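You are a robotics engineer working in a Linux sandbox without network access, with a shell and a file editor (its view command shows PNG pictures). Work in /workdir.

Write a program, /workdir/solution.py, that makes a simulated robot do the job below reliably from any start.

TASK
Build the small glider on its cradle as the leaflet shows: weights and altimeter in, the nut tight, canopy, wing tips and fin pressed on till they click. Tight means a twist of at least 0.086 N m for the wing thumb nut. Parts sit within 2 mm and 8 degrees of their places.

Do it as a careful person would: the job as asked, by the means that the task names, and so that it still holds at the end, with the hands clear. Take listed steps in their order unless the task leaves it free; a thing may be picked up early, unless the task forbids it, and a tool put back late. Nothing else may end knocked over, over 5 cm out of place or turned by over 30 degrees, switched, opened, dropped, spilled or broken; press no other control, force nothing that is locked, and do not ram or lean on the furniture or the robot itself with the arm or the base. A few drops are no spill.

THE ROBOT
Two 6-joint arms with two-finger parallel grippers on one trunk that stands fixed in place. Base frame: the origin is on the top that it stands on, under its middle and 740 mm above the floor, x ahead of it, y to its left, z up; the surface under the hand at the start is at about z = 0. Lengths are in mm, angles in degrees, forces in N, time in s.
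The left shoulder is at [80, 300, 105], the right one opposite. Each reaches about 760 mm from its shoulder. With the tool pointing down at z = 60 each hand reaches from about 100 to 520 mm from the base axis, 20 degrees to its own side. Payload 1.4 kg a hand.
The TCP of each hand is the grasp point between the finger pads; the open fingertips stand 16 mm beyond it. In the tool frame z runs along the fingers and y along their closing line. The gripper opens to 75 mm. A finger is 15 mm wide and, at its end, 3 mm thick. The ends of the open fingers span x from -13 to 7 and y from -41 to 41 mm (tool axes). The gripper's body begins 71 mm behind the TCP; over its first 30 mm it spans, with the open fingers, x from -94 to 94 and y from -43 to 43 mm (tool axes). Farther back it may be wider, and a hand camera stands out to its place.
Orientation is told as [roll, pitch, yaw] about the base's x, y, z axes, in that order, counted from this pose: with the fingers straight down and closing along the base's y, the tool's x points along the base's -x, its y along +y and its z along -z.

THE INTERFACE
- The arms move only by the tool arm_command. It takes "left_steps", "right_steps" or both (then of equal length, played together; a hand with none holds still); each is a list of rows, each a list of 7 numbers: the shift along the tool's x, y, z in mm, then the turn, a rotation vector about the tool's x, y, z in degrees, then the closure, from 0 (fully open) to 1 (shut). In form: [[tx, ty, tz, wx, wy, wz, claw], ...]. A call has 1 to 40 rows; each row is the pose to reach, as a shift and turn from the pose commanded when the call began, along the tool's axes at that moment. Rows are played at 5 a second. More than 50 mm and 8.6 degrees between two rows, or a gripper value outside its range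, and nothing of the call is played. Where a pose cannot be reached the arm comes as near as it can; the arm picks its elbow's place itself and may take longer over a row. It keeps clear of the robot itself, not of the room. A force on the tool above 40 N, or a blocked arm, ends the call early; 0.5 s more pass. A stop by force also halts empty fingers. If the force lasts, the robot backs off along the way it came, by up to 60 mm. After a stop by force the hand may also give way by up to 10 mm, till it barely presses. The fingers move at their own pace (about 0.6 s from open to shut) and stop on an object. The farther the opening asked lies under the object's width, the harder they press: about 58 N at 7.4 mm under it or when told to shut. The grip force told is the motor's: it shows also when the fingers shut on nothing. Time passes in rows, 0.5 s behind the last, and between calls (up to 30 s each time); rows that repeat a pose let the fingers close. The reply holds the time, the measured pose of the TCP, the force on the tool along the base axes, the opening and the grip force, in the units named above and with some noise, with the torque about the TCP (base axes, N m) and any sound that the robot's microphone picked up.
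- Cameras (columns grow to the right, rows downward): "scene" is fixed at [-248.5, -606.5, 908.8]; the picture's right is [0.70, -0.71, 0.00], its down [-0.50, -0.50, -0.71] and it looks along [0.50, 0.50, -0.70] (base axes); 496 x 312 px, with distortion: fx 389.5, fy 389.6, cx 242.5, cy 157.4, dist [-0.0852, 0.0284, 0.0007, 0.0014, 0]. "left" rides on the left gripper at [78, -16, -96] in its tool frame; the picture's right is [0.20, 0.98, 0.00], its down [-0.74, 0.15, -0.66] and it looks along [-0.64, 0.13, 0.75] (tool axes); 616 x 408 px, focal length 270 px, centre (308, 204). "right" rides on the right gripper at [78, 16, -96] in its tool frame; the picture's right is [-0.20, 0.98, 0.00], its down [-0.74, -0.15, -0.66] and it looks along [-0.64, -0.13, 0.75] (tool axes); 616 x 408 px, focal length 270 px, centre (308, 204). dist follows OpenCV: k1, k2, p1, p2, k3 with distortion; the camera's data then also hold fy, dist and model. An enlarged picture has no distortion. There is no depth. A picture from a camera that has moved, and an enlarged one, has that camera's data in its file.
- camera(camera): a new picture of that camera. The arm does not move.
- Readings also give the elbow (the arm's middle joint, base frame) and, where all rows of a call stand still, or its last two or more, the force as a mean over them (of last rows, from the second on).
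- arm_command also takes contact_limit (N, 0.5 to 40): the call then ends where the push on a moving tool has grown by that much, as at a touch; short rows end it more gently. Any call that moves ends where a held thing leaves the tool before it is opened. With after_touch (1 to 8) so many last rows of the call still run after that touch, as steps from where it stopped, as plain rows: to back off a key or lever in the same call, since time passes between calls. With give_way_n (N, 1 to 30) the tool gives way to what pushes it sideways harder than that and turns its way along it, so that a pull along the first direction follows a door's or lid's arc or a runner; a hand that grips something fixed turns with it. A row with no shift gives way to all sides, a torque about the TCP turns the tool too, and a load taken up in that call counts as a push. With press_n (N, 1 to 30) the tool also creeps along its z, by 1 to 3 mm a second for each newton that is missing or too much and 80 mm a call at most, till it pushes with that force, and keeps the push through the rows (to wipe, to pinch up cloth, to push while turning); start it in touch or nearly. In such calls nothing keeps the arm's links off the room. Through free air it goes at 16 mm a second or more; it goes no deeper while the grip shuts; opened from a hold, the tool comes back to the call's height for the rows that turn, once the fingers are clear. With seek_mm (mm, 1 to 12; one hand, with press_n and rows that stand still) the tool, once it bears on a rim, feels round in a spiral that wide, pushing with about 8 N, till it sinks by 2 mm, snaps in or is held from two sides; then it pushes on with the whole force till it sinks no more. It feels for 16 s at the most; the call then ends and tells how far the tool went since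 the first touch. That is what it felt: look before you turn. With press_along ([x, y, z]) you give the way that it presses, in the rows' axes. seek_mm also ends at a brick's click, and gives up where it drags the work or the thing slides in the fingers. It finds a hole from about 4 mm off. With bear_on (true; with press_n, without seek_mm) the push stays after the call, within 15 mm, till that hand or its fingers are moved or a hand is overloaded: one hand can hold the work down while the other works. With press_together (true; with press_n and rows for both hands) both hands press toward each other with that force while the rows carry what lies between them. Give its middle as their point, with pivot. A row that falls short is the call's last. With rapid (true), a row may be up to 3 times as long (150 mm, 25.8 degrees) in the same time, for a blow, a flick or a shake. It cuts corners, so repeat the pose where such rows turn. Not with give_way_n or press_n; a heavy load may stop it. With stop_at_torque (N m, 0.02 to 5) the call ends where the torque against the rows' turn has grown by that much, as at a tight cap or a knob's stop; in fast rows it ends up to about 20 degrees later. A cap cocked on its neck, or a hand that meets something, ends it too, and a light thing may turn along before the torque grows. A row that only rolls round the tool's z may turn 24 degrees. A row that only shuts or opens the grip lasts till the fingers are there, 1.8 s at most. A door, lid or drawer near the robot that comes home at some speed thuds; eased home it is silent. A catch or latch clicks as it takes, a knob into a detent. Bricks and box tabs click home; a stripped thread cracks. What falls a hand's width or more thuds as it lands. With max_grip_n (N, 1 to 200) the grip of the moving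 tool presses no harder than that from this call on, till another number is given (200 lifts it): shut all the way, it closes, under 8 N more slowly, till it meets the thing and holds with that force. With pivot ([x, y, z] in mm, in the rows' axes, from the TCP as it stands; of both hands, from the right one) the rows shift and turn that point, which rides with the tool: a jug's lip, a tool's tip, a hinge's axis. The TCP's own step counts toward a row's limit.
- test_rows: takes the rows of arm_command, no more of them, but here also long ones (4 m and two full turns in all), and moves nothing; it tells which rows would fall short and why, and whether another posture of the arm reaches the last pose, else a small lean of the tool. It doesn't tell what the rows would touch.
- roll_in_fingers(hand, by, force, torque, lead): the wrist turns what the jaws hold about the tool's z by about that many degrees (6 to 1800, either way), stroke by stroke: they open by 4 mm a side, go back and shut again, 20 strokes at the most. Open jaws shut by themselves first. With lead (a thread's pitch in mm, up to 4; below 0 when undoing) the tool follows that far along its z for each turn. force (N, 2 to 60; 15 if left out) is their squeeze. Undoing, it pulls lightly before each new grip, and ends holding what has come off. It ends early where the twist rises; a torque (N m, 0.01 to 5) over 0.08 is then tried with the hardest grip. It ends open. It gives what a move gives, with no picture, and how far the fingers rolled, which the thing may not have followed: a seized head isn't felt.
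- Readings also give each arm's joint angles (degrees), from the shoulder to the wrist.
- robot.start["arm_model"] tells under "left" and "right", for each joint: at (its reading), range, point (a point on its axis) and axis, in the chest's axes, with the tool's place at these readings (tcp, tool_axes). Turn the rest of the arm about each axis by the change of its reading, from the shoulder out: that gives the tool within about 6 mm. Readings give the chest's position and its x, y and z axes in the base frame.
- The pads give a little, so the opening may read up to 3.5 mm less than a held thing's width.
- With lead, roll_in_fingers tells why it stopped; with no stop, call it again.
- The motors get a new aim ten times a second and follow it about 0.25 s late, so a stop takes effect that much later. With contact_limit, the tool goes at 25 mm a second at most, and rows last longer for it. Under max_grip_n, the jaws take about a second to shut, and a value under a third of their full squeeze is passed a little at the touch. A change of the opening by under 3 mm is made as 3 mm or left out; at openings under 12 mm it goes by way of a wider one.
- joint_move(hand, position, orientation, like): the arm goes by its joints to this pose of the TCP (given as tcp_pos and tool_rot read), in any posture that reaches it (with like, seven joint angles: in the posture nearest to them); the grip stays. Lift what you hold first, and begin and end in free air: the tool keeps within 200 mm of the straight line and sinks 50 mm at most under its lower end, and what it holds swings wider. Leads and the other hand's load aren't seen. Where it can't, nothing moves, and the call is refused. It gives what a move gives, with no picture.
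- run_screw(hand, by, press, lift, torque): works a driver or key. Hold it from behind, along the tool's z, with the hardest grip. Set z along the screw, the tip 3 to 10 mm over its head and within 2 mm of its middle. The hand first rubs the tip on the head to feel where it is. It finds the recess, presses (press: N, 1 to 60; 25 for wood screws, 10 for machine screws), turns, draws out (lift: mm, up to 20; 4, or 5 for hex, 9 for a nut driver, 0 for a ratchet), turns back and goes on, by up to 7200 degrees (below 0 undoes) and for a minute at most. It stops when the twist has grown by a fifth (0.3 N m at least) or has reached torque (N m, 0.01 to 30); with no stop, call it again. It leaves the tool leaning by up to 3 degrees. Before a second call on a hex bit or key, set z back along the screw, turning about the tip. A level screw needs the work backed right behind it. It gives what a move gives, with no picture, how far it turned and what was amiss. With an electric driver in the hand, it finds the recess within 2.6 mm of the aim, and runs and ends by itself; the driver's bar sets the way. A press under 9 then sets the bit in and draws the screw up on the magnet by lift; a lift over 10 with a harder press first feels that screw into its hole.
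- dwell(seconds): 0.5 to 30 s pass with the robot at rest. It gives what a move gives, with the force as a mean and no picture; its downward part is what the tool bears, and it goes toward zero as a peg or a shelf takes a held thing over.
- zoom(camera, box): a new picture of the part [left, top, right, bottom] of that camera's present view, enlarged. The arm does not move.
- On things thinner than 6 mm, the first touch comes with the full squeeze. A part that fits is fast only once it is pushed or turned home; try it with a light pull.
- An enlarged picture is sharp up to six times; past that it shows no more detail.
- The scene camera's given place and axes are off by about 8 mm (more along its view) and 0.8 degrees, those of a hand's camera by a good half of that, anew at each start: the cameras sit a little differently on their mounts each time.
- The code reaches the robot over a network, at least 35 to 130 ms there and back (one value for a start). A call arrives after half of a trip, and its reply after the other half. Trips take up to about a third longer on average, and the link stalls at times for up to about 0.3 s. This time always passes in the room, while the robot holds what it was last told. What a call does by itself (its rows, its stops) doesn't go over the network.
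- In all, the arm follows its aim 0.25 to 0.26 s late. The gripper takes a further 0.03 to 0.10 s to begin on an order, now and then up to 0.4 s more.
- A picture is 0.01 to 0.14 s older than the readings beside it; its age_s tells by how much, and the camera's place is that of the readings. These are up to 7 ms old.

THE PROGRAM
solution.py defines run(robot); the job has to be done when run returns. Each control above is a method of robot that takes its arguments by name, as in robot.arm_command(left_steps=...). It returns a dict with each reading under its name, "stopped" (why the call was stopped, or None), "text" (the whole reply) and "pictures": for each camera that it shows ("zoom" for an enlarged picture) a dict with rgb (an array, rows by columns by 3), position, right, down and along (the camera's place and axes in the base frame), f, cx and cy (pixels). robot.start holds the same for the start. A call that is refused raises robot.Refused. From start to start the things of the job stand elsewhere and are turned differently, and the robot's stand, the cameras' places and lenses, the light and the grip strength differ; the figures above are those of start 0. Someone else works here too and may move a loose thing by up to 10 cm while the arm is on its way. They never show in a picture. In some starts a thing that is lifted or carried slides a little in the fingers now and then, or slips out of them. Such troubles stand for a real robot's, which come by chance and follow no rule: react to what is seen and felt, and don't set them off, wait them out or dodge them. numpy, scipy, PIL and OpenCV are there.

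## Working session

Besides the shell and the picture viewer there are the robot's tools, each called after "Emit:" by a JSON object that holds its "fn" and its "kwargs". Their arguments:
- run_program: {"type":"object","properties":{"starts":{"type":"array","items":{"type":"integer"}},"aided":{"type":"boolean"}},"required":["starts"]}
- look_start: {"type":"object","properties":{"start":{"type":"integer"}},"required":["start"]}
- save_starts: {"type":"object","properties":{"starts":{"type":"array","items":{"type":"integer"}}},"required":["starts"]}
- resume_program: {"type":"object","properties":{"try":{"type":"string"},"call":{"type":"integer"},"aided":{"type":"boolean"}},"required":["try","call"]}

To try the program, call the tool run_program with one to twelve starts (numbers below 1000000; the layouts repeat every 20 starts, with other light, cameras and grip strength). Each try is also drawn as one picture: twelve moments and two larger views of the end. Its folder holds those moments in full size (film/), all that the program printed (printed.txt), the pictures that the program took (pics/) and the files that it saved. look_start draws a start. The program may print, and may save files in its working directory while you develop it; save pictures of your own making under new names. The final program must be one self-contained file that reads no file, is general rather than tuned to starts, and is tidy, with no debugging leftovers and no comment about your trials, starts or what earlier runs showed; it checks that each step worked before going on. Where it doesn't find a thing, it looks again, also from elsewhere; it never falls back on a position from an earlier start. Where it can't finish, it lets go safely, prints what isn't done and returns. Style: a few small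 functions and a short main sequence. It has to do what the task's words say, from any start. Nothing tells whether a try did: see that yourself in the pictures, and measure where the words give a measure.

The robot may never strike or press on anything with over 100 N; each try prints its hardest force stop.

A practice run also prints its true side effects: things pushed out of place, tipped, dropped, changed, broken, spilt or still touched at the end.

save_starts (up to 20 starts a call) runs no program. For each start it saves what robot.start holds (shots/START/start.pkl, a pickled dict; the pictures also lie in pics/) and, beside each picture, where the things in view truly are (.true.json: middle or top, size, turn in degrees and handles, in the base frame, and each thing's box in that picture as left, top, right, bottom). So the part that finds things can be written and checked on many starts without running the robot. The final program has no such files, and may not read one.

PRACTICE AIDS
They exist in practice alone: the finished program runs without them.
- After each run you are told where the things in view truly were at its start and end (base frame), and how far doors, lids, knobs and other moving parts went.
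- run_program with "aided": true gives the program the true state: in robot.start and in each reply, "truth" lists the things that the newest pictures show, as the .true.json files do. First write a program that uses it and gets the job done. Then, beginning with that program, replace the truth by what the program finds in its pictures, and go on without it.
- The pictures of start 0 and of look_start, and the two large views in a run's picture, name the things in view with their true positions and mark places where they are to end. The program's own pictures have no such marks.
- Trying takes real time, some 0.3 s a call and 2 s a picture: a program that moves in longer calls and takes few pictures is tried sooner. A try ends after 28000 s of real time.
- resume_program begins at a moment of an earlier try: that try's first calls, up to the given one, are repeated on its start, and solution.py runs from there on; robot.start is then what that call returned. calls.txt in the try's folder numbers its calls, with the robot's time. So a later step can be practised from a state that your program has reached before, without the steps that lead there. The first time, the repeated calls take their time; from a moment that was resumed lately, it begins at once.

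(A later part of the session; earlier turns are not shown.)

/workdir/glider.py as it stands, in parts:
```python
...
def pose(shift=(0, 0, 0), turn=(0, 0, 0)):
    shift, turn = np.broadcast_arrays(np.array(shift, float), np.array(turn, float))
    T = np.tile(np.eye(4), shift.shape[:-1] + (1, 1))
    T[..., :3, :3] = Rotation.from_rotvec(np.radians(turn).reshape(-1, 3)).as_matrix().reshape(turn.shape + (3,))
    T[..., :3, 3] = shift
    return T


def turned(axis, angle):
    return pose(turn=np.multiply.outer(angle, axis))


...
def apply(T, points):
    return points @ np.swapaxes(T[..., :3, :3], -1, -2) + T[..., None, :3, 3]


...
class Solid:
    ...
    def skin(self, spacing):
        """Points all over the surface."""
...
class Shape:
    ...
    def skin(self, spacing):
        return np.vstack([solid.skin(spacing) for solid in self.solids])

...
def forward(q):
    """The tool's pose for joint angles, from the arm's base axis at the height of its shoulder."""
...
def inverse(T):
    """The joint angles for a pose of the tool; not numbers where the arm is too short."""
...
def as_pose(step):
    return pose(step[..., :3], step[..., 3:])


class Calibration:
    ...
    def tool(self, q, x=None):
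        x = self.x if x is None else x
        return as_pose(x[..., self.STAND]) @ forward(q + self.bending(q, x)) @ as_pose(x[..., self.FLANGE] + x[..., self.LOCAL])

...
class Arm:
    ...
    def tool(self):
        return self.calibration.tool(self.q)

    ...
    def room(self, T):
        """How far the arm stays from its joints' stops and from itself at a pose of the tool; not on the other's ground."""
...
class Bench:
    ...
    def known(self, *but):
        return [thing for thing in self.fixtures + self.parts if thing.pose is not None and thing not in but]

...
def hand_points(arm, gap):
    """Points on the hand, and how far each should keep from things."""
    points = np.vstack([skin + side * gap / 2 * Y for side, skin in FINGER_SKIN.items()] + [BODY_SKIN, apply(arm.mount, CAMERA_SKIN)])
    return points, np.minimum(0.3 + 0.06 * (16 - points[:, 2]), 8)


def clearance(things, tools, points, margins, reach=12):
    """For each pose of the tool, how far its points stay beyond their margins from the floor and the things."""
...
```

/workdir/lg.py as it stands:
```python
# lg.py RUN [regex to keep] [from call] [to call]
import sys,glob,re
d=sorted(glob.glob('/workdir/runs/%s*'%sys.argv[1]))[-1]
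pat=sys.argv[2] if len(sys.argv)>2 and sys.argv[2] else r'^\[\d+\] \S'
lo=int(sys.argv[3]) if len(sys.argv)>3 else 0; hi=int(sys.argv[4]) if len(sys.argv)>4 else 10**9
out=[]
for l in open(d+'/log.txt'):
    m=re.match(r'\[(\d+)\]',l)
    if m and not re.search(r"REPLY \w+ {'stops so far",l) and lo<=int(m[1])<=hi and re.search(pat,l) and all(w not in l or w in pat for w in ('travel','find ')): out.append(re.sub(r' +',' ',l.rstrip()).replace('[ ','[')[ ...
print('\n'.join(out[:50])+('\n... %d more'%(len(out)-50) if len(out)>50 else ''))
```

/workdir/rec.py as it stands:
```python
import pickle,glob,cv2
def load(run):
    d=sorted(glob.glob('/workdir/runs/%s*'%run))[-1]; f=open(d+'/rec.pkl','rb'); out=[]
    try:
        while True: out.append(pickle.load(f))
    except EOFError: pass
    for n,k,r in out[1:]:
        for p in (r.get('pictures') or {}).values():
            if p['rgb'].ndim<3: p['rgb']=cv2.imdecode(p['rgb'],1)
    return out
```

View /workdir/pics/a.png

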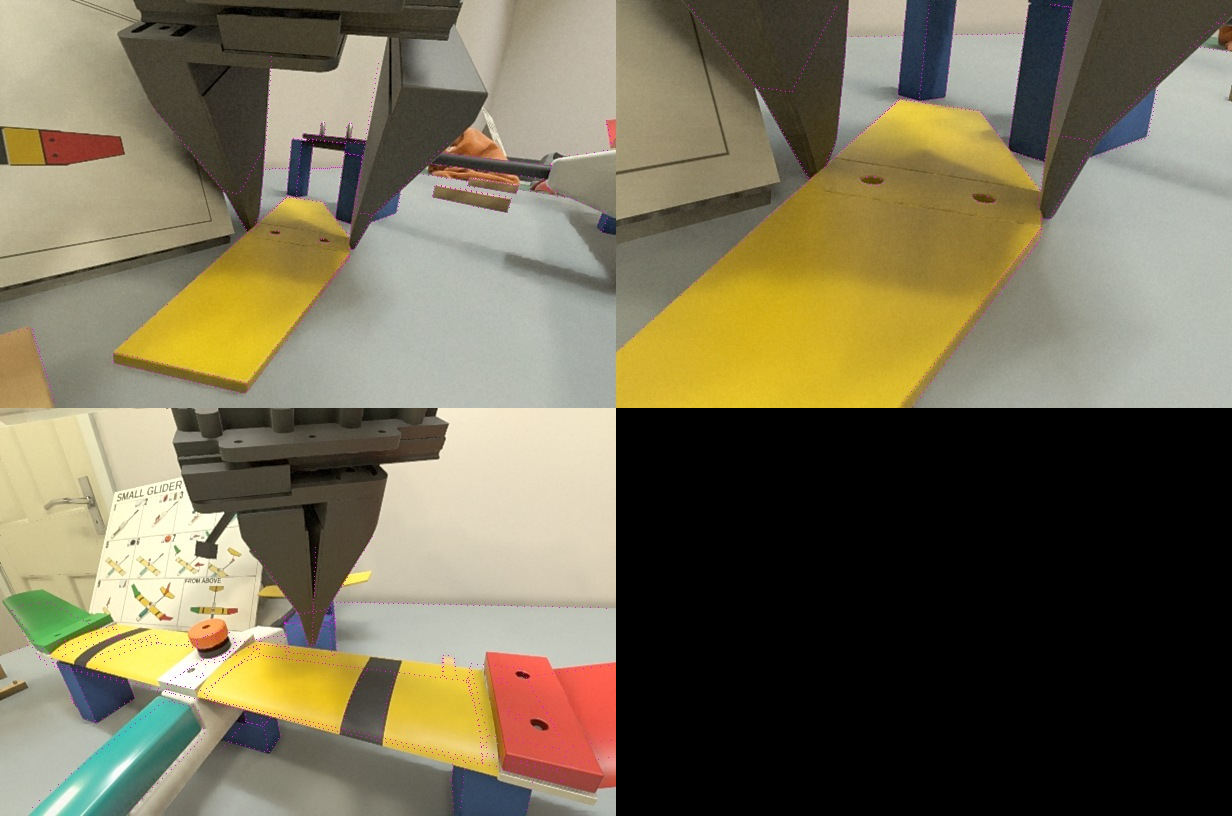

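```bash
cd /workdir && for f in runs/04[3-7]*/log.txt; do awk -v f=$(dirname $f | xargs basename) '/\] plan /{p=$3 $4} /travel/&&$NF>4{print f,$1,$3,$5,"part",p,"prev:",substr(prev,1,50); getline; print "      next:", substr($0,1,60)} {prev=$0}' $f; done
```

```text
043_start34 [89] right 37.7 part rearweight prev: [89] plan rear weight 14.6 6.1 4.8 3.7 2.3 0
      next: [93]  look #29 r trust 0.90 [ 1.  -0.1  0.9 -0.  -0.6 -0. ] 
043_start34 [97] right 10.9 part rearweight prev: [93] SETBACK rear weight it is not where it was
      next: [99] travel left 1 0.0
043_start85 [969] right 12.2 part tailplane9.7 prev: [969] seat [(np.float64(inf), 0), (np.float64(inf)
      next: [973] travel left 1 0.0
044_start23 [196] left 6.4 part canopy2.0 prev: [196] seat [(np.float64(0.3), 0)]
      next: [201]  look #45 l trust 0.92 [ 0.7  0.8  0.3  0.  -0.1  0.1]
044_start28 [835] right 6.1 part tailplane10.7 prev: [835] seat [(np.float64(inf), 0), (np.float64(inf)
      next: [839] travel left 1 0.0
044_start39 [109] right 35.8 part rearweight prev: [108] travel left 1 0.0
      next: [114]  look #32 r trust 0.91 [ 0.2 -0.7 -0.2  0.  -0.4 -0.2]
044_start39 [128] right 28.4 part rearweight prev: [128] seat [(np.float64(0.0), 0)]
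      next: [132]  look #35 r trust 0.96 [-0.4  1.6 -0.4 -0.1 -0.1  0.1]
044_start39 [169] left 4.8 part altimeter6.7 prev: [169] seat [(np.float64(1.2), 0)]
      next: [174]  look #42 l trust 0.94 [ 0.9  0.5  0.9 -0.1 -0.1  0.3]
044_start82 [62] right 64.5 part frontweight prev: [62] plan front weight 10.1 2.5 4.8 2.7 0.3 0
      next: [66]  look #27 r trust 0.92 [-0.  -0.6  0.1  0.1  0.1 -0. ] 
046_start29 [198] left 8.4 part canopy4.9 prev: [198] seat [(np.float64(0.3), 0)]
      next: [203]  look #47 l trust 0.93 [ 0.2  1.  -0.4  0.1 -0.1  0.2]
```

```bash
cd /workdir && cat > t.py <<'EOF'
from glider import *
import rec,sys
def show(run,cp,n,side):
    b=pickle.load(open(f'runs/{run}/cp_{cp}.pkl','rb'))[0]; arm=b.arms[side=='right']; R=rec.load(run)
    points, margins = hand_points(arm, 25); print(run,cp,n, arm.held and arm.held.name)
    q0=inverse(inv(arm.base)@pose(R[n][2][side+'_tcp_pos'],Rotation.from_euler('xyz',R[n][2][side+'_tool_rot'],degrees=True).as_rotvec(degrees=True))@turned(Y,180))
    aim=q0
    for m in (n+1,n+2):
        kw=R[m][1]
        if side+'_steps' not in kw: break
        rows=np.array(kw[side+'_steps']); qs=inverse(forward(aim)@as_pose(rows[:,:6])); tools=arm.calibration.tool(qs)
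        for q,T in list(zip(qs,tools))[:-3:2]:
            hs={t.name:clearance([t],T[None],points,margins,30)[0] for t in b.known(arm.held)}; k=min(hs,key=hs.get)
            s='hand %.0f %s'%(hs[k],k)
            if arm.held:
                load = apply(arm.grip, arm.held.shape.skin(9)); hs={t.name:clearance([t],T[None],load,np.zeros(len(load)),30)[0] for t in b.known(arm.held)}; k=min(hs,key=hs.get); s+=' load %.0f %s'%(hs[k],k)
            print('  ',q.round(0),T[:3,3].round(0),s, 'room %.0f'%arm.room(T))
        aim=qs[-1]
show('044_start82','survey',62,'right'); show('044_start39','p0_2',109,'right'); show('046_start29','p3_0',198,'left')
EOF
python t.py
```

```text
044_start82 survey 62 NoneTraceback (most recent call last):
  File "/workdir/t.py", line 19, in <module>
    show('044_start82','survey',62,'right'); show('044_start39','p0_2',109,'right'); show('046_start29','p3_0',198,'left')
    ~~~~^^^^^^^^^^^^^^^^^^^^^^^^^^^^^^^^^^^
  File "/workdir/t.py", line 6, in show
    q0=inverse(inv(arm.base)@pose(R[n][2][side+'_tcp_pos'],Rotation.from_euler('xyz',R[n][2][side+'_tool_rot'],degrees=True).as_rotvec(degrees=True))@turned(Y,180))
                                  ~~~~~~~^^^^^^^^^^^^^^^^^
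KeyError: 'right_tcp_pos'
```

```bash
cd /workdir && python - <<'EOF'
s=open('t.py').read()
s=s.replace("    q0=inverse(","    while side+'_tcp_pos' not in R[n][2]: n-=1\n    q0=inverse(").replace("for m in (n+1,n+2):\n        kw=R[m][1]\n        if side+'_steps' not in kw: break","for m in [m for m in range(n+1,n+4) if side+'_steps' in R[m][1]][:2]:\n        kw=R[m][1]")
open('t.py','w').write(s)
EOF
python t.py
```

```text
044_start82 survey 62 None
   [ 70. -20. 118.  63.  86.  -3.] [-285.    4.  135.] hand 30 board room 25
   [ 70. -32. 118.  63.  86.  -3.] [-289.   -7.  177.] hand 30 board room 25
   [ 69. -47. 118.  63.  85.  -3.] [-296.  -29.  220.] hand 30 board room 25
   [ 71. -39. 116.  62.  91.   9.] [-288.   -8.  213.] hand 30 board room 26
   [ 73. -29. 114.  60.  97.  23.] [-278.   23.  195.] hand 30 board room 28
   [ 75. -18. 111.  58. 103.  37.] [-268.   55.  170.] hand 30 board room 30
   [ 77.  -6. 109.  57. 110.  53.] [-258.   89.  136.] hand 3 camera mast room 31
   [ 79.   6. 106.  55. 117.  69.] [-248.  120.   93.] hand -7 camera mast room 33
   [ 80.  13. 105.  54. 122.  79.] [-242.  136.   62.] hand 15 camera mast room 34
044_start39 p0_2 109 None
   [-15. -14.  95.  83.  90.  -0.] [-102. -302.  214.] hand 30 board room 5
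   [-3. -8. 91. 84. 89.  8.] [ -75. -253.  213.] hand 30 board room 4
   [11. -3. 90. 81. 88. 18.] [ -59. -183.  197.] hand 30 board room 7
   [24.  2. 90. 79. 87. 27.] [ -63. -112.  180.] hand 30 board room 9
   [37.  7. 89. 76. 86. 36.] [-87. -44. 161.] hand 30 board room 12
   [50. 11. 88. 74. 86. 44.] [-128.   15.  141.] hand 30 board room 14
   [61. 15. 88. 72. 85. 52.] [-181.   62.  120.] hand 30 board room 16
   [72. 20. 87. 70. 84. 60.] [-244.   96.   98.] hand -1 camera mast room 18
   [82. 23. 87. 68. 83. 67.] [-305.  114.   78.] hand 8 camera mast room 20
046_start29 p3_0 198 canopy
   [-40.  22.  91.  73. 114.  95.] [-109.  152.   68.] hand 15 board load 5 board room 15
   [-40.  22.  83.  82. 113.  92.] [-108.  152.  107.] hand 30 board load 12 board room 6
   [-42.  23.  80.  82. 110.  81.] [-106.  150.  107.] hand 29 board load 15 board room 6
   [-43.  25.  77.  81. 106.  70.] [-105.  147.  108.] hand 28 board load 19 board room 7
   [-45.  27.  74.  81. 103.  58.] [-104.  142.  109.] hand 28 board load 25 board room 7
   [-46.  28.  72.  81.  99.  47.] [-105.  135.  110.] hand 28 board load 30 board room 7
   [-48.  30.  69.  81.  96.  35.] [-105.  127.  111.] hand 29 board load 30 board room 7
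   [-49.  32.  67.  80.  92.  24.] [-106.  117.  112.] hand 30 board load 30 board room 8
   [-51.  33.  64.  80.  89.  13.] [-107.  105.  112.] hand 30 board load 30 board room 8
   [-54.  36.  59.  80.  82.  -9.] [-109.   77.  111.] hand 30 board load 30 board room 8
   [-55.  38.  56.  80.  79. -20.] [-109.   62.  110.] hand 29 fuselage load 26 fuselage room 8
   [-57.  39.  54.  79.  76. -31.] [-109.   45.  109.] hand 26 altimeter load 18 fuselage room 9
   [-58.  41.  51.  79.  72. -42.] [-107.   28.  109.] hand 24 fuselage load 13 fuselage room 9
   [-60.  43.  49.  79.  69. -52.] [-105.   11.  108.] hand 21 fuselage load 10 fuselage room 9
   [-60.  43.  48.  79.  67. -59.] [-104.    1.  109.] hand 21 fuselage load 12 fuselage room 9
```

```bash
cd /workdir && python lg.py 048_start29 'find washer|plan washer|SETB' 819 1360 | awk '{gsub(/flipped [0-9.-]+/,""); print}' | sed -E 's/, \[[^]]*\], \[[^]]*\]\]/]/' | cut -c1-110 | awk '$5+0>0.45 || /plan|SETB/' | head -50; cat ff.py | head -40
```

```text
[821] SETBACK washer slipped out
[831] find washer [[0.83, 0.76, 0.24], [-0.22, -0.22, 1.0]]  [-77.8 333.3 9. -0. -0. 0.2] #146
[836] find washer [[0.64, 0.57, 0.34]]  [65.9 271.7 9. 0. 0. -1.6] #148
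[840] find washer [[0.93, 0.65, 0.47], [0.17, 0.16, 1.0]]  [67.7 275.4 9. -0. 0. -0.8] #150
[844] find washer [[0.83, 0.76, 0.15], [-0.34, -0.31, 0.52]]  [41.3 169.7 9. -0. -0. 0.1] #152
[850] find washer [[0.96, 0.64, 0.66], [-0.15, -0.15, 0.92]]  [48. 231.2 9. 0. -0. 1.4] #154
[857] find washer [[0.82, 0.76, 0.14], [-0.34, -0.3, 0.52]]  [41.7 169.6 9. -0. -0. -0.7] #157
[864] find washer [[0.73, 0.66, 0.16], [-0.22, -0.22, 0.92]]  [-76. 333. 9. -0. 0. -1.3] #161
[869] find washer [[0.58, 0.51, 0.6]]  [-65.7 402.6 9. -0. -0. 2.7] #163
[873] find washer [[0.72, 0.65, 0.46], [0.16, 0.16, 1.0]]  [67.5 275.8 9. 0. 0. 0.9] #165
[877] find washer [[0.84, 0.77, 0.17], [-0.34, -0.3, 0.53]]  [44.6 170.1 9. 0. -0. -0.5] #167
[883] find washer [[1.01, 0.66, 0.66]]  [48.2 226.9 9. 0. -0. -4. ] #169
[889] find washer [[0.74, 0.67, 0.19], [-0.19, -0.16, 0.64]]  [39. 170.5 9. -0. -0. 0.3] #171
[894] find washer [[0.88, 0.82, 0.2], [0.03, 0.03, 1.0]]  [120.4 -19.1 9. 0. 0. 0.2] #173
[898] find washer [[0.66, 0.6, 0.65]]  [67.1 155.2 9. -0. -0. -3.7] #175
[902] find washer [[0.91, 0.57, 0.63]]  [68.2 155.2 9. -0. -0. 1.6] #177
[906] find washer [[0.49, 0.53, 0.66]]  [102.6 -10.7 50.2 33.1 -39.5 -7.7] #179
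[910] find washer [[0.88, 0.82, 0.08], [-0.43, -0.39, 0.51]]  [37. 181.3 9. -0. 0. 0.2] #181
[914] find washer [[0.5, 0.53, 0.65]]  [102.3 -9.5 51.1 33.6 -39.1 -6.5] #183
[921] find washer [[0.59, 0.53, 0.55]]  [51.5 208.6 9. 0. -0. 0.3] #187
[926] find washer [[0.81, 0.75, 0.08], [0.0, 0.0, 0.0]]  [120.1 15. 9. 0. 0. -0.2] #190
[930] find washer [[0.73, 0.72, 1.0], [0.36, 0.3, 0.0]]  [-24.9 113.8 77.5 5.3 14.6 -13.5] #192
[930] plan washer 8.6 6.7 1.0 0.9 0.7 0
[935] SETBACK washer it is not where it was
[947] find washer [[0.91, 0.84, 0.08], [-0.3, -0.26, 0.84]]  [120.4 7.9 9. 0. -0. -0.3] #196
[953] find washer [[1.01, 0.94, 0.37]]  [111.3 -161.1 9. 0. -0. 0.8] #200
[958] find washer [[0.7, 0.64, 0.54]]  [71.5 155.4 9. 0. -0. 1.2] #203
[962] find washer [[0.55, 0.48, 0.87], [0.22, 0.25, 1.0]]  [-13.7 -109.6 9. 0. 0. -1.8] #205
[967] find washer [[0.8, 0.79, 0.98], [0.32, 0.25, 0.0]]  [-37. 103. 79.3 -15.2 7. 12.7] #208
[967] plan washer 11.3 8.9 1.4 1.0 0.7 0
[971] SETBACK washer it is not where it was
[982] find washer [[0.84, 0.77, 0.11]]  [120.1 17.5 9. -0. 0. 0.5] #211
[991] find washer [[0.67, 0.6, 0.54]]  [67.3 155.5 9. -0. -0. -1.7] #216
[995] find washer [[0.61, 0.54, 0.85], [0.22, 0.25, 1.0]]  [-13.9 -117.8 9. 0. 0. -0.7] #218
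[999] find washer [[0.92, 0.85, 0.12], [-0.24, -0.2, 0.66]]  [35.8 181.1 9. 0. -0. 0.4] #220
[1003] find washer [[0.56, 0.49, 0.61], [0.09, 0.13, 1.0]]  [-13.7 -116.8 9. 0. -0. -5.2] #222
[1007] find washer [[0.82, 0.75, 0.22], [0.24, 0.23, 0.66]]  [120.3 19. 9. -0. 0. 0.9] #224
from mc import *
from scipy.optimize import least_squares
from scipy.sparse import lil_matrix
sets=gather()
names='b0 f0 o0 t0 z1 b1 f1 o1 t1 z2 b2 f2 o2 t2 i2'.split()
P0=np.array([-6.5,5.3,5.3,2.7,-13.2,-28.2,9.2,7.7,6,-50,-58,1.2,9.2,20,0.])
SD=np.array([.7,.7,.7,1,3,3,3,3,2,3,6,8,4,4,2.])
def rings(P,side):
    b0,f0,o0,t0,z1,b1,f1,o1,t1,z2,b2,f2,o2,t2,i2=P
    return [[(b,0,z),(f,side*i,z),(b,side*t,z),(o,side*t,z)] for z,b,f,o,t,i in ((16,b0,f0,o0,t0,0),(z1,b1,f1,o1,t1,0),(z2,b2,f2,o2,t2,i2))]
def shapes(P):
    F={}
    for side in (1,-1):
        r=rings(P,side); sh=Shape([Solid(r[0]+r[1],'dark'),Solid(r[1]+r[2],'dark')]); sh.crease[:]=False; F[side]=sh
    return F
def sdist(p,m,gap,P,side,pts):
    r=np.array(rings(P,side),float)+[0,side*gap/2,0]; uv=p.project(apply(inv(m),r.reshape(-1,3)))
    d=[]
    for k in (0,4):
        eq=ConvexHull(uv[k:k+8]).equations; d.append((pts@eq[:,:2].T+eq[:,2]).max(1))
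    return np.min(d,0)
P=P0.copy(); M=[single(*pics[-1],m0)[0] for _,m0,pics in sets]
for it,reach in enumerate((5,3,2)):
    F=shapes(P); obs=[]
    for k,(name,m0,pics) in enumerate(sets):
        for p,gap in pics:
            for side in (1,-1):
                s=visible_edges(p,M[k],F[side],pose(side*gap/2*Y),[],6)
                off,st=p.edges_near(s['uv'],s['normal'],s['colour'],reach); j=st.argmax(1); i=np.arange(len(j))
                ok=(st[i,j]>0.6)&(s['point'][:,2]>-36)&(abs(sdist(p,M[k],gap,P,side,s['uv']))<0.3)
                obs.append((k,p,gap,side,(s['uv']+off[i,j,None]*s['normal'])[ok],3**.5 if len(pics)>1 else 1))
    x0=np.r_[P,np.concatenate([step_between(m0,m) for (_,m0,_),m in zip(sets,M)])]; n=len(P)
    def res(x):
        ms=[nudged(s[1],x[n+6*k:n+6*k+6]) for k,s in enumerate(sets)]
        return np.concatenate([w*sdist(p,ms[k],gap,x[:n],side,pts)/0.5 for k,p,gap,side,pts,w in obs]+[(x[:n]-P0)/SD,x[n:]/np.tile(spread(4,.4),len(sets))])
    N=sum(len(o[4]) for o in obs); S=lil_matrix((N+len(x0),len(x0))); r=0
    for k,p,gap,side,pts,w in obs: S[r:r+len(pts),:n]=1; S[r:r+len(pts),n+6*k:n+6*k+6]=1; r+=len(pts)
    for i in range(len(x0)): S[N+i,i]=1
    R=least_squares(res,x0,jac_sparsity=S,loss='soft_l1',max_nfev=25,x_scale='jac'); x=R.x; P=x[:n]
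    M=[nudged(s[1],x[n+6*k:n+6*k+6]) for k,s in enumerate(sets)]
```

```bash
cd /workdir; ls; wc -l src/*; cat build.py; cat resume.txt
```

```text
__pycache__
arm0.py
ba.pkl
ba.py
ba2.py
build.py
dev.py
e.py
ed.py
exp_drop.py
ff.py
final.py
fingerP.pkl
fr.py
g.py
glider.py
kin.py
lg.py
mc.py
model0.py
old
ov.py
pf.py
pics
rec.py
rect.py
resume.txt
rp.py
runs
sc.py
sc2.py
sheet.py
shots
show.py
solution.py
src
start0
t.py
tab.py
tplan.py
vis.py
  225 src/a_geom.py
  254 src/b_kit.py
  176 src/c_pic.py
  194 src/d_arm.py
  228 src/e_see.py
  162 src/f_plan.py
  131 src/g_move.py
  379 src/h_skills.py
  117 src/i_main.py
   87 src/z_dev.py
 1953 total
import glob,sys,re
src=''.join(open(f).read() for f in sorted(glob.glob('/workdir/src/[a-y]_*.py')))
open('/workdir/glider.py','w').write(src+open('/workdir/src/z_dev.py').read())
final=''.join(l for l in src.splitlines(True) if not re.match(r'\s*(note|checkpoint)\(',l)).rstrip()+'\n'
compile(final,'final','exec'); open('/workdir/final.py','w').write(final)
open('/workdir/solution.py','w').write(final if sys.argv[1:]==['final'] else "import sys, shutil\nshutil.copy('/workdir/glider.py', 'glider_used.py')\nsys.path.insert(0, '/workdir')\nfrom glider import run\n")
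```

```bash
cd /workdir; cat src/a_geom.py src/b_kit.py
```

```text
"""Builds the small glider on its cradle, guided by the two hand cameras.

Lengths are in mm and angles in degrees. Poses are 4x4 matrices in the frame of the rigging board: its origin lies on
the table under the middle of the fuselage, x runs to the tail and z up. A step is a shift and a rotation vector.
"""
import itertools
from contextlib import suppress
from dataclasses import dataclass

import cv2
import numpy as np
from numpy.linalg import inv, norm
from scipy.linalg import block_diag
from scipy.optimize import linprog
from scipy.spatial import ConvexHull
from scipy.spatial.transform import Rotation

X, Y, Z = np.eye(3)
STILL = np.zeros(6)


class Setback(Exception):
    """Something did not go as planned; the step has to be taken up again."""


class Impasse(Exception):
    """The job cannot go on."""


# ------------------------------------------------------------------------------------------------------------- poses

def unit(v):
    return v / np.maximum(norm(v, axis=-1, keepdims=True), 1e-12)


def pose(shift=(0, 0, 0), turn=(0, 0, 0)):
    shift, turn = np.broadcast_arrays(np.array(shift, float), np.array(turn, float))
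    T = np.tile(np.eye(4), shift.shape[:-1] + (1, 1))
    T[..., :3, :3] = Rotation.from_rotvec(np.radians(turn).reshape(-1, 3)).as_matrix().reshape(turn.shape + (3,))
    T[..., :3, 3] = shift
    return T


def turned(axis, angle):
    return pose(turn=np.multiply.outer(angle, axis))


def frame(origin, x, y, z):
    T = pose(origin)
    T[:3, :3] = Rotation.from_matrix(np.transpose([x, y, z])).as_matrix()
    return T


def raised(T, height):
    return pose(np.multiply.outer(height, Z)) @ T


def apply(T, points):
    return points @ np.swapaxes(T[..., :3, :3], -1, -2) + T[..., None, :3, 3]


def nudged(T, step):
    """The pose after a step along the outer axes, turned about its own origin."""
    out = pose(turn=step[..., 3:]) @ T
    out[..., :3, 3] = T[..., :3, 3] + step[..., :3]
    return out


def step_between(A, B):
    R = B[..., :3, :3] @ np.swapaxes(A[..., :3, :3], -1, -2)
    turn = np.degrees(Rotation.from_matrix(R.reshape(-1, 3, 3)).as_rotvec()).reshape(R.shape[:-1])
    return np.concatenate([B[..., :3, 3] - A[..., :3, 3], turn], -1)


def off_line(point, a, b):
    """The distance from the stretch between a and b."""
    share = np.clip(((point - a) * (b - a)).sum(-1) / ((b - a) ** 2).sum(-1), 0, 1)
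    return norm(point - a - share[..., None] * (b - a), axis=-1)


def spread(shift, turn):
    return np.repeat([shift, turn], 3).astype(float)


# ------------------------------------------------------------------------------------------------------------ shapes

HUES = dict(red=(0, 13, 0.4), orange=(19, 13, 0.5), brass=(62, 34, 0.3), tan=(33, 16, 0.25), yellow=(50, 14, 0.4),
            green=(120, 25, 0.3), teal=(176, 16, 0.25), blue=(220, 22, 0.3))  # hue, half width, least saturation
COLOURS = ["line", "plain", "printed", "dark", *HUES]


class Solid:
    """The convex hull of some points, grown by a fillet. Only the edges of exact solids are matched in pictures."""

    def __init__(self, points, colour, fillet=0.0, exact=True):
        self.points, self.colour, self.fillet = np.array(points, float), colour, fillet
        hull = ConvexHull(self.points)
        normals = hull.equations[:, :3]
        self.planes = np.unique(hull.equations.round(5), axis=0) - [0, 0, 0, fillet]
        self.edges = [(*np.delete(face, k), normals[i], normals[j])
                      for i, face in enumerate(hull.simplices) for k, j in enumerate(hull.neighbors[i])
                      if i < j and normals[i] @ normals[j] < 0.99995]
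        self.exact = exact
        self.low, self.high = self.points.min(0) - fillet, self.points.max(0) + fillet
        self.corners = self.points + 0.8 * fillet * np.sign(self.points - (self.low + self.high) / 2)
        self.faces = hull.simplices

    def skin(self, spacing):
        """Points all over the surface."""
        points = [self.corners]
        for face in self.corners[self.faces]:
            n = int(np.ptp(face, axis=0).max() / spacing) + 1
            points.append(np.array([(i, j, n - i - j) for i in range(n + 1) for j in range(n + 1 - i)]) @ face / n)
        points = np.vstack(points)
        return points[np.unique((points / spacing).round(), axis=0, return_index=True)[1]]


class Mark:
    """A line on an upper face: the rim of a hole or a change of colour."""
    colour, fillet, exact, planes = "line", 0.0, True, None

    def __init__(self, points, closed=True):
        self.points = np.array(points, float)
        self.edges = [(i, (i + 1) % len(points), Z, Z) for i in range(len(points) - (not closed))]


class Shape:
    def __init__(self, pieces):
        rows = [(p.points[a], p.points[b], n, m, p.fillet, COLOURS.index(p.colour), p.exact)
                for p in pieces for a, b, n, m in p.edges]
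        self.a, self.b, self.n1, self.n2, self.fillet, self.colour, self.exact = map(np.array, zip(*rows))
        self.crease = (((self.n1 * self.n2).sum(1) < 0.8) & (self.fillet < 0.9)) | (self.colour == 0)
        self.solids = [p for p in pieces if p.planes is not None]
        self.corners = np.vstack([p.corners for p in self.solids])
        self.low, self.high = self.corners.min(0), self.corners.max(0)
        self.middle, self.size = (self.low + self.high) / 2, norm(self.high - self.low)

    def skin(self, spacing):
        return np.vstack([solid.skin(spacing) for solid in self.solids])

    def distance(self, points, reach):
        """How far the points lie outside the shape, up to the reach."""
        out = np.full(points.shape[:-1], float(reach))
        near = ((points > self.low - reach) & (points < self.high + reach)).all(-1)
        points, found = points[near], out[near]
        for solid in self.solids if len(points) else ():
            i = np.flatnonzero(((points > solid.low - reach) & (points < solid.high + reach)).all(1))
            found[i] = np.minimum(found[i], (points[i] @ solid.planes[:, :3].T + solid.planes[:, 3]).max(1))
        out[near] = found
        return out

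    def top(self, T, points):
        """The height of the shape's upper side over or under the points, at the pose T; 0 beside it."""
        heights = np.zeros(len(points))
        for solid in self.solids:
            planes = solid.planes @ inv(T)
            rise = np.where(abs(planes[:, 2]) < 1e-6, 1e-6, planes[:, 2])
            limits = -(points[:, :2] @ planes[:, :2].T + planes[:, 3]) / rise
            high, low = np.where(rise > 0, limits, np.inf).min(1), np.where(rise < 0, limits, -np.inf).max(1)
            heights = np.where(high > low, np.maximum(heights, high), heights)
        return heights

    def hides(self, eye, points, margin):
        """Which points lie behind the shape, grown by the margin, as seen from the eye."""
        hidden = np.zeros(len(points), bool)
        lengths, rays = norm(points - eye, axis=1), unit(points - eye)
        to = np.array([(p.low + p.high) / 2 for p in self.solids]) - eye
        radii = np.array([norm(p.high - p.low) / 2 for p in self.solids]) + 2 * abs(margin)
        along = rays @ to.T
        near = ((to ** 2).sum(1) - along ** 2 < radii ** 2) & (along - radii < lengths[:, None])
        for k in np.flatnonzero(near.any(0)):
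            i, planes = np.flatnonzero(near[:, k] & ~hidden), self.solids[k].planes
            slope = rays[i] @ planes[:, :3].T
            growth = margin - 0.45 * self.solids[k].fillet
            t = -(planes[:, :3] @ eye + planes[:, 3] - growth) / np.where(abs(slope) < 1e-9, 1e-9, slope)
            enter, leave = np.where(slope < 0, t, 0).max(1), np.where(slope < 0, np.inf, t).min(1)
            hidden[i] = enter < np.minimum(leave, lengths[i])
        return hidden

    def outline(self, eye, spacing):
        """Points along the edges that face the eye, about so many radians apart."""
        a, b = self.a, self.b
        ray = (a + b) / 2 - eye
        facing1, facing2 = -(self.n1 * unit(ray)).sum(1), -(self.n2 * unit(ray)).sum(1)
        rim = (facing1 > 0) != (facing2 > 0)
        mirroring = (self.colour == COLOURS.index("teal")) & (np.maximum(facing1, facing2) < 0.5)
        shown = self.exact & ((rim & ~mirroring) | ((facing1 > 0) & self.crease))
        side = np.cross(b - a, ray)
        count = np.minimum(norm(side, axis=1) / (ray ** 2).sum(1) / spacing, 150) * shown
        total = np.cumsum(count)
        marks = np.arange(0.5, total[-1])
        e = np.searchsorted(total, marks)
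        t = (total[e] - marks) / count[e]
        mean, side = unit(self.n1 + self.n2)[e], unit(side)[e]
        side *= np.sign((side * mean).sum(1) + 1e-9)[:, None]
        point = a[e] + t[:, None] * (b - a)[e] + self.fillet[e, None] * np.where(rim[e, None], side, mean)
        return dict(point=point, along=unit(b - a)[e], out=side, colour=self.colour[e], rim=rim[e])


def box(x, y, z, colour, fillet=0.3, exact=True):
    return Solid(list(itertools.product(*[(min(v) + fillet, max(v) - fillet) for v in (x, y, z)])), colour, fillet, exact)


def ring(x, y, z, radius, count=24):
    angles = np.arange(count) * 2 * np.pi / count
    return np.c_[x + radius * np.cos(angles), y + radius * np.sin(angles), np.full(count, z)]


def drum(height, radius, colour, fillet=0.2):
    return Solid(np.r_[ring(0, 0, fillet, radius - fillet), ring(0, 0, height - fillet, radius - fillet)], colour, fillet)


def pin(x, y, foot, top, radius):
    levels = (foot, radius), (top - 1.1 * radius, radius), (top, 0.45 * radius)
    return Solid(np.vstack([ring(x, y, z, r, 12) for z, r in levels]), "plain")


def mirrored(points):
    return [(x, side * y, z) for x, y, z in points for side in (1, -1)]


def oblong(x, y, z):
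    return Mark([(x[0], y[0], z), (x[1], y[0], z), (x[1], y[1], z), (x[0], y[1], z)])


# ----------------------------------------------------------------------------------------------------------- the kit

BOARD_X, BOARD_Y, BOARD_TOP = (-205, 325), (-470, 530), 9.0


def floor_height(points):
    x, y = points[..., 0], points[..., 1]
    return BOARD_TOP * ((x > BOARD_X[0]) & (x < BOARD_X[1]) & (y > BOARD_Y[0]) & (y < BOARD_Y[1]))


def board_shape():
    pieces = [box((-193.2, -181.1), (-11.9, 11.9), (9, 45.6), "blue"), box((181.4, 192.4), (-7.7, 7.7), (9, 55.7), "blue"),
              oblong(BOARD_X, BOARD_Y, BOARD_TOP), box((-156, -114), (-275, -265), (9, 19), "tan", exact=False),
              box((-142, -128), (-117, -103), (9, 19), "tan", exact=False)]
    pieces += [box((x - 0.5, x + 0.5), BOARD_Y, (0, BOARD_TOP), "tan", exact=False) for x in BOARD_X]
    pieces += [box(BOARD_X, (y - 0.5, y + 0.5), (0, BOARD_TOP), "tan", exact=False) for y in BOARD_Y]
    for x, floor, top, inner in (((-144.3, -126.2), 34, 47, 15.6), ((-38.9, -20.8), 34, 47, 15.6), ((109.5, 127.7), 51, 58, 5.1)):
        pieces.append(box(x, (-29.85, 29.85), (9, floor), "blue"))
        pieces += [box(x, (side * inner, side * 29.85), (floor, top), "blue") for side in (1, -1)]
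    for side, tip in ((1, 330.2), (-1, -345.2)):
        pieces += [box((-59.9, -20.2), (side * 152.1, side * 175.7), (9, 74), "blue"),
                   box((45, 115), -265 + side * np.array([105, 115]), (9, 23), "tan"),
                   box((25, 95), 220 + side * np.array([40, 50]), (9, 23), "tan"),
                   box((-87, -43), (tip - 8, tip + 8), (9, 19), "tan", exact=False),
                   box((-72, -46), tip + side * np.array([70, 78]), (9, 44), "tan", exact=False)]
    return Shape(pieces)


def leaflet_shape():
    return Shape([Solid([(x, y, z) for y in (105, 525) for x, z in ((130, 9), (322, 9), (255, 276), (235, 276))], "printed", exact=False)])


def mast_shape():
    return Shape([Solid(np.r_[ring(0, 0, 0, radius, 8), ring(0, 0, top, radius, 8)], "dark", exact=False) for radius, top in ((55, 25), (28, 700))])


def fuselage_shape():
    body = [(-70.45, 12.5, 35.5), (-70.45, 12.5, 72.8), (-9.1, 12.5, 72.8), (-12.1, 12.5, 35.5), (28.15, 12.5, 49.35), (28.15, 12.5, 60.1)]
    nose = [(-154.5, 12.5, 35.5), (-154.5, 12.5, 59.5), (-178.5, 4.5, 48.5), (-178.5, 4.5, 44.5)]
    boom = np.r_[ring(54.6, 0, 29.6, 3.35, 16), ring(54.6, 0, 134.6, 3.35, 16)][:, ::-1]
    return Shape([box((-149.65, -76.6), (-10.56, 10.56), (52, 56), "tan", 0.7), oblong((-105.4, -82.8), (-6.2, 6.2), 56),
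                  Mark(ring(-137.1, 0, 56, 6.35)), Mark(ring(-119.2, 0, 56, 6.35)),
                  box((-156, -69), (-14, 14), (34, 52), "plain", 1.5, exact=False),
                  Solid(mirrored(body), "plain", 1.5), Solid(mirrored(nose), "plain", 1.5, exact=False), Solid(boom, "dark"),
                  pin(-34, 0, 74.3, 95.25, 2.5), pin(-56, 0, 74.3, 81.35, 2), box((131.65, 180), (-9, 9), (57.1, 60.7), "dark"),
                  pin(143.6, 0, 60.7, 71.2, 2), pin(167.6, 0, 60.7, 71.2, 2)])


def wing_shape():
    profile = [(-29, 0), (-29, 1.9), (-22, 6.3), (-10, 7.45), (8, 5.95), (29, 0.8), (29, 0)]
    pieces = [box((-29, 29), (-16, 16), (0, 7.35), "plain"), Mark(ring(-16, 0, 7.35, 2.38)), Mark(ring(6, 0, 7.35, 2.87))]
    for side in (1, -1):
        pieces += [Solid([(x, side * y, z) for x, z in profile for y in (16, 155.8)], "yellow"),
                   box((-29, 29), (side * 155.8, side * 180), (0, 4.2), "plain")]
        pieces += [pin(x, side * 168.1, 4.2, 11.4, 2) for x in (-13, 13)]
        pieces += [Mark([(x, side * y, z + 0.05) for x, z in profile[1:-1]], closed=False) for y in (100, 117.8)]
    return Shape(pieces)


def tip_shape(colour, side):
    root = [(-28, 1.75), (27.3, 1.75), (-25, 6.4), (-12, 9.55), (27.3, 2.95)]
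    end = [(-8.1, 34), (25.4, 34), (-6.1, 36.85), (1.9, 38.75), (25.4, 35.2)]
    blade = [(x, side * y, z) for y, section in ((11.35, root), (94.9, end)) for x, z in section]
    return Shape([box((-28, 28), (-side * 11.5, side * 11.35), (0, 8.45), colour), Solid(blade, colour),
                  Mark(ring(13, 0, 8.45, 2.33)), Mark(ring(-13, 0, 8.45, 2.33))])


def tailplane_shape():
    plate = mirrored([(x, y, z) for x, y in ((-24, 9.9), (-4.1, 80), (24, 80)) for z in (0, 2.6)])
    return Shape([Solid(plate, "yellow"), Mark(ring(12, 0, 2.6, 2.3)), Mark(ring(-12, 0, 2.6, 2.3))])


def fin_shape():
    blade = mirrored([(-23.9, 1.43, 8.8), (23.7, 1.43, 8.8), (6.1, 1.43, 67.7), (28.75, 1.43, 67.7)])
    return Shape([box((-24, 24), (-6.5, 6.5), (0, 8.8), "orange"), Solid(blade, "orange")])


def canopy_shape():
    profile = [(-39.15, 1.2), (39.15, 1.2), (-39.15, 8.15), (-34, 14.7), (-23, 17.15), (0, 18.8), (39.15, 19.85)]
    return Shape([Solid(mirrored([(x, 12.4, z) for x, z in profile]), "teal", 1.2)])


def nut_shape():
    wheel = np.vstack([ring(0, 0, z, radius) for z, radius in ((5, 11.15), (11.6, 11.15), (12.1, 10.55))])
    return Shape([Solid(wheel, "orange", 0.9), drum(4.2, 6.95, "orange"), Mark(ring(0, 0, 13, 2.8))])


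def weight_shape():
    return Shape([Solid(np.vstack([ring(0, 0, z, r) for z, r in ((0, 4.9), (1, 5.9), (25, 5.9), (26, 4.9))]), "brass")])


def finger_shape(side):
    """A finger in the tool's frame, with its inner face at y = 0."""
    sections = (16, -6.2, 5.2, 5.8, 2.5), (-12.5, -27.3, 7, 7.1, 6.6), (-49.3, -51, 8.7, 8.7, 20.2), (-66, -94, 2, 9.2, 25)
    rings = [[(back, 0, z), (front, 0, z), (back, side * thick, z), (outer, side * thick, z)] for z, back, front, outer, thick in sections]
    shape = Shape([Solid(a + b, "dark", exact=k < 2) for k, (a, b) in enumerate(zip(rings, rings[1:]))])
    shape.crease[:] = False
    return shape


def finger_hull(side):
    """The room that a finger takes up."""
    sections = (16, -7, 6.2, 2.8), (-49.3, -78, 10.5, 20.7), (-66, -94, 11, 25)
    return Solid([(x, side * y, z) for z, back, front, thick in sections for x in (back, front) for y in (0, thick)], "dark")


FINGERS = {side: finger_shape(side) for side in (1, -1)}
HAND_BODY = Shape([box((-94, 10), (-45, 45), (-101, -68), "dark", exact=False),
                   box((-80, -8), (-36, 36), (-215, -101), "dark", exact=False)])


@dataclass
class Grasp:
    tool: np.ndarray  # the tool's pose in the thing's frame
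    width: float
    cost: float


def pinches(point, closing, width, most_lean=40, depths=(4,), cost=0.0, approach=-Z):
    """Grasps that reach as far as the point, leaning about the closing line."""
    grasps = []
    for side, lean, depth in itertools.product((1, -1), range(-most_lean, most_lean + 1, 5), depths):
        back = depth * np.cos(np.radians(lean)) + 6 * abs(np.sin(np.radians(lean)))
        place = frame(point - back * approach, np.cross(side * closing, approach), side * closing, approach)
        price = cost + (min(abs(lean), 50) / 25) ** 2 + (max(depths) - depth) / 3
        grasps.append(Grasp(place @ turned(Y, lean) @ pose((0.6, 0, depth - 16)), width, price))
    return grasps


@dataclass(eq=False)
class Thing:
    name: str
    shape: Shape
    pose: np.ndarray = None
    slack: np.ndarray = None  # how far it may have left that pose, as a step along its slack axes
    colour: str = None
    grasps: list = ()
    twins: np.ndarray = None  # the moves of its own frame that leave it looking the same
    rests: list = ()  # the ways it can lie, as turns from upright
    seat: np.ndarray = None  # its place in the frame of the thing that carries it
    carrier: "Thing" = None
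    entry: float = 0.0  # how far above its seat it first meets its hole or pins
    drop: float = 0.0  # how far above its seat it is let go
    aside: float = 0.0  # how far along x it keeps off its place on the way in
    deeper: float = 0.0  # how much lower than planned the fingers try to get
    tilts: tuple = (0,)  # how far its rear edge may be raised on the way in, for the arm to reach
    button: tuple = None  # where to push on it, if it has to click
    overhangs: bool = False  # a push on it would lift the glider's nose
    proud: float = 0.0  # how far above its seat it rests till it is screwed down
    leeway: float = 0.0  # how much nearer than to other things the hand may come to it
    heading: float = 0.0  # the turn of its slack axes about the vertical
    placed: bool = False
    done: bool = False
    facing: tuple = (0, 0, 0)  # where its x pointed before it was lost
    sighting: tuple = None  # the last picture in which it was found

    def lying(self, rest, place, yaw):
        """Its pose when it lies on the board or the table with its middle over the place."""
        T = turned(Z, yaw) @ rest @ pose(-self.shape.middle)
        return pose((*place[:2], floor_height(place) - apply(T, self.shape.corners)[:, 2].min())) @ T

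    def settled(self, T, things):
        """The pose in which it comes to rest on the things when it is lowered from above the pose T."""
        skin = self.shape.skin(7)
        for _ in range(3):
            points, middle = apply(T, skin), apply(T, self.shape.middle[None])[0]
            ground = np.max([floor_height(points), *[thing.shape.top(thing.pose, points) for thing in things]], 0)
            levers = np.c_[np.ones(len(points)), points[:, :2] - middle[:2]]
            lift, a, b = linprog(X, -levers, points[:, 2] - ground, bounds=[(None, None), (-0.2, 0.2), (-0.2, 0.2)]).x
            T = pose(middle + lift * Z, np.degrees([b, -a, 0])) @ pose(-middle) @ T
        return T

    def yaws(self, rest, step):
        """The turns about the vertical that tell its ways of lying apart."""
        round_thing = len(self.twins) > 8 and abs(rest[2, 2]) > 0.9
        return range(0, 1 if round_thing else 180 if len(self.twins) > 1 else 360, step)

    @property
    def middle(self):
        return apply(self.pose, self.shape.middle[None])[0]

    @property
    def coloured(self):
        return [solid for solid in self.shape.solids if solid.colour == self.colour]

    @property
    def goal(self):
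        return self.carrier.pose @ self.seat

    @property
    def firmness(self):
        """The inverse covariance of its pose."""
        axes = np.kron(np.eye(2), turned(Z, self.heading)[:3, :3])
        return axes / np.maximum(self.slack, 0.01) ** 2 @ axes.T

    def tilted(self, angle):
        """Its pose over the seat, tilted about its front edge."""
        front = pose(self.shape.low[0] * X)
        return self.goal @ front @ turned(Y, -angle) @ inv(front)


LYING = np.array([1.5, 1.5, 0.15, 0.2, 0.2, 3.0])
FLAT = np.array([4.5, 4.5, 0.15, 0.2, 0.2, 9.0])
PERCHED = np.array([4.5, 4.5, 1, 2, 2, 9.0])
MOUNTED = np.array([0.6, 0.6, 0.3, 0.4, 0.2, 0.3])
SEATED = np.array([0.5, 0.5, 1.5, 1, 1, 2])
GRIPPED = np.array([0.7, 1.5, 0.15, 0.4, 0.4, 0.5])  # these three have y along the line on which the fingers close
HELD = np.array([0.35, 0.35, 0.7, 0.4, 1, 0.3])
SLID = np.array([4, 0.4, 4, 0.4, 10, 0.3])


def twins(height, count, flips=True):
    turns = turned(Z, np.arange(count) * 360 / count)
    return np.concatenate([turns, turns @ pose((0, 0, height), 180 * X)]) if flips else turns


def make_kit():
    """The fixtures, and the parts in the leaflet's order. Parts that stand loose have no pose until they are found."""
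    fuselage = Thing("fuselage", fuselage_shape(), pose(), MOUNTED)
    fixtures = [Thing("board", board_shape(), pose(), STILL, leeway=1.2), Thing("leaflet", leaflet_shape(), pose(), STILL), fuselage]
    upright, on_side, on_end, alone = pose(), turned(X, 90), turned(Y, 90), pose()[None]

    def part(name, colour, shape, grasps, seat, entry, home=None, carrier=fuselage, rests=(upright,), twins=alone, **more):
        home = None if home is None else pose(home)
        return Thing(name, shape, home, LYING, colour, grasps, twins, rests, pose(seat), carrier, entry, **more)

    def weight(name, x):
        grasps = pinches(15 * Z, Y, 12, 90, depths=(4, 1.5)) + pinches(13 * Z + 2.5 * X, Z, 26, 0, cost=1, approach=X)
        return part(name, "brass", weight_shape(), grasps, (x, 0, 40), 16,
                    rests=(upright, on_end), twins=twins(26, 24), drop=5)

    def tip(colour, side, y):
        return part(colour + " wing tip", colour, tip_shape(colour, side), pinches(3.7 * Z, X, 56, 25),
                    (0, side * 168.1, 4.2), 7.2, (-65.1, y, 19.1), wing, [turned(X, -side * 22.1)], button=(0, 0, 8.45))

    altimeter = part("altimeter", "red", Shape([box((-11, 11), (-6, 6), (0, 26), "red", 1.2)]),
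                     pinches(15 * Z, Y, 12, 55) + pinches(15 * Z, X, 22, 55, cost=1), (-94.1, 0, 40), 16,
                     rests=(upright, on_side, on_end), twins=twins(26, 2), drop=5)
    grasps = [grasp for x in (0, -18, 18) for grasp in pinches(6 * Z + x * X, Y, 27.5, cost=abs(x) / 9)]
    canopy = part("canopy", "teal", canopy_shape(), grasps, (-113.1, 0, 52), 22, aside=-2, button=(0, 0, 20))
    wing = part("wing", "yellow", wing_shape(), pinches(1.2 * Z, X, 58, 30), (-40, 0, 74.3), 21, (80, -265, 23), drop=1.5)
    washer = part("washer", "dark", Shape([drum(5.05, 11.05, "dark"), Mark(ring(0, 0, 5.05, 2.85))]),
                  pinches(0.2 * Z, Y, 22, 30), (-34, 0, 81.65), 13.6, (-135.1, -110, 19.05), twins=twins(5.05, 24), drop=2)
    nut = part("nut", "orange", nut_shape(), pinches(3 * Z, Y, 24, 45), (-34, 0, 86.7), 8.5, twins=twins(13, 72, False), drop=4, proud=4.8)
    tailplane = part("tailplane", "yellow", tailplane_shape(), pinches(0.3 * Z, X, 48, 45, depths=(1,)),
                     (155.6, 0, 60.7), 10.5, (60, 220, 23), drop=3.5, deeper=2, tilts=(0, 3, 6, 9), overhangs=True)
    grasps = pinches(18 * Z, Y, 2.9, 50) + pinches(2 * X + 36 * Z, Y, 2.9, 50, cost=1)
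    grasps += [grasp for way in (Y, -Y) for grasp in pinches(6.5 * Z + 4.5 * way, X, 48, 50, cost=4, approach=way)]
    fin = part("fin", "orange", fin_shape(), grasps, (155.6, 0, 63.3), 7.9, (-135.1, -269.9, 19),
               rests=turned(X, np.array([0, 94.9, -94.9])), button=(9, 0, 67.7), overhangs=True)
    return fixtures, [weight("front weight", -137.1), weight("rear weight", -119.2), altimeter, canopy, wing, washer, nut,
                      tip("green", 1, 330.2), tip("red", -1, -345.2), tailplane, fin]
```

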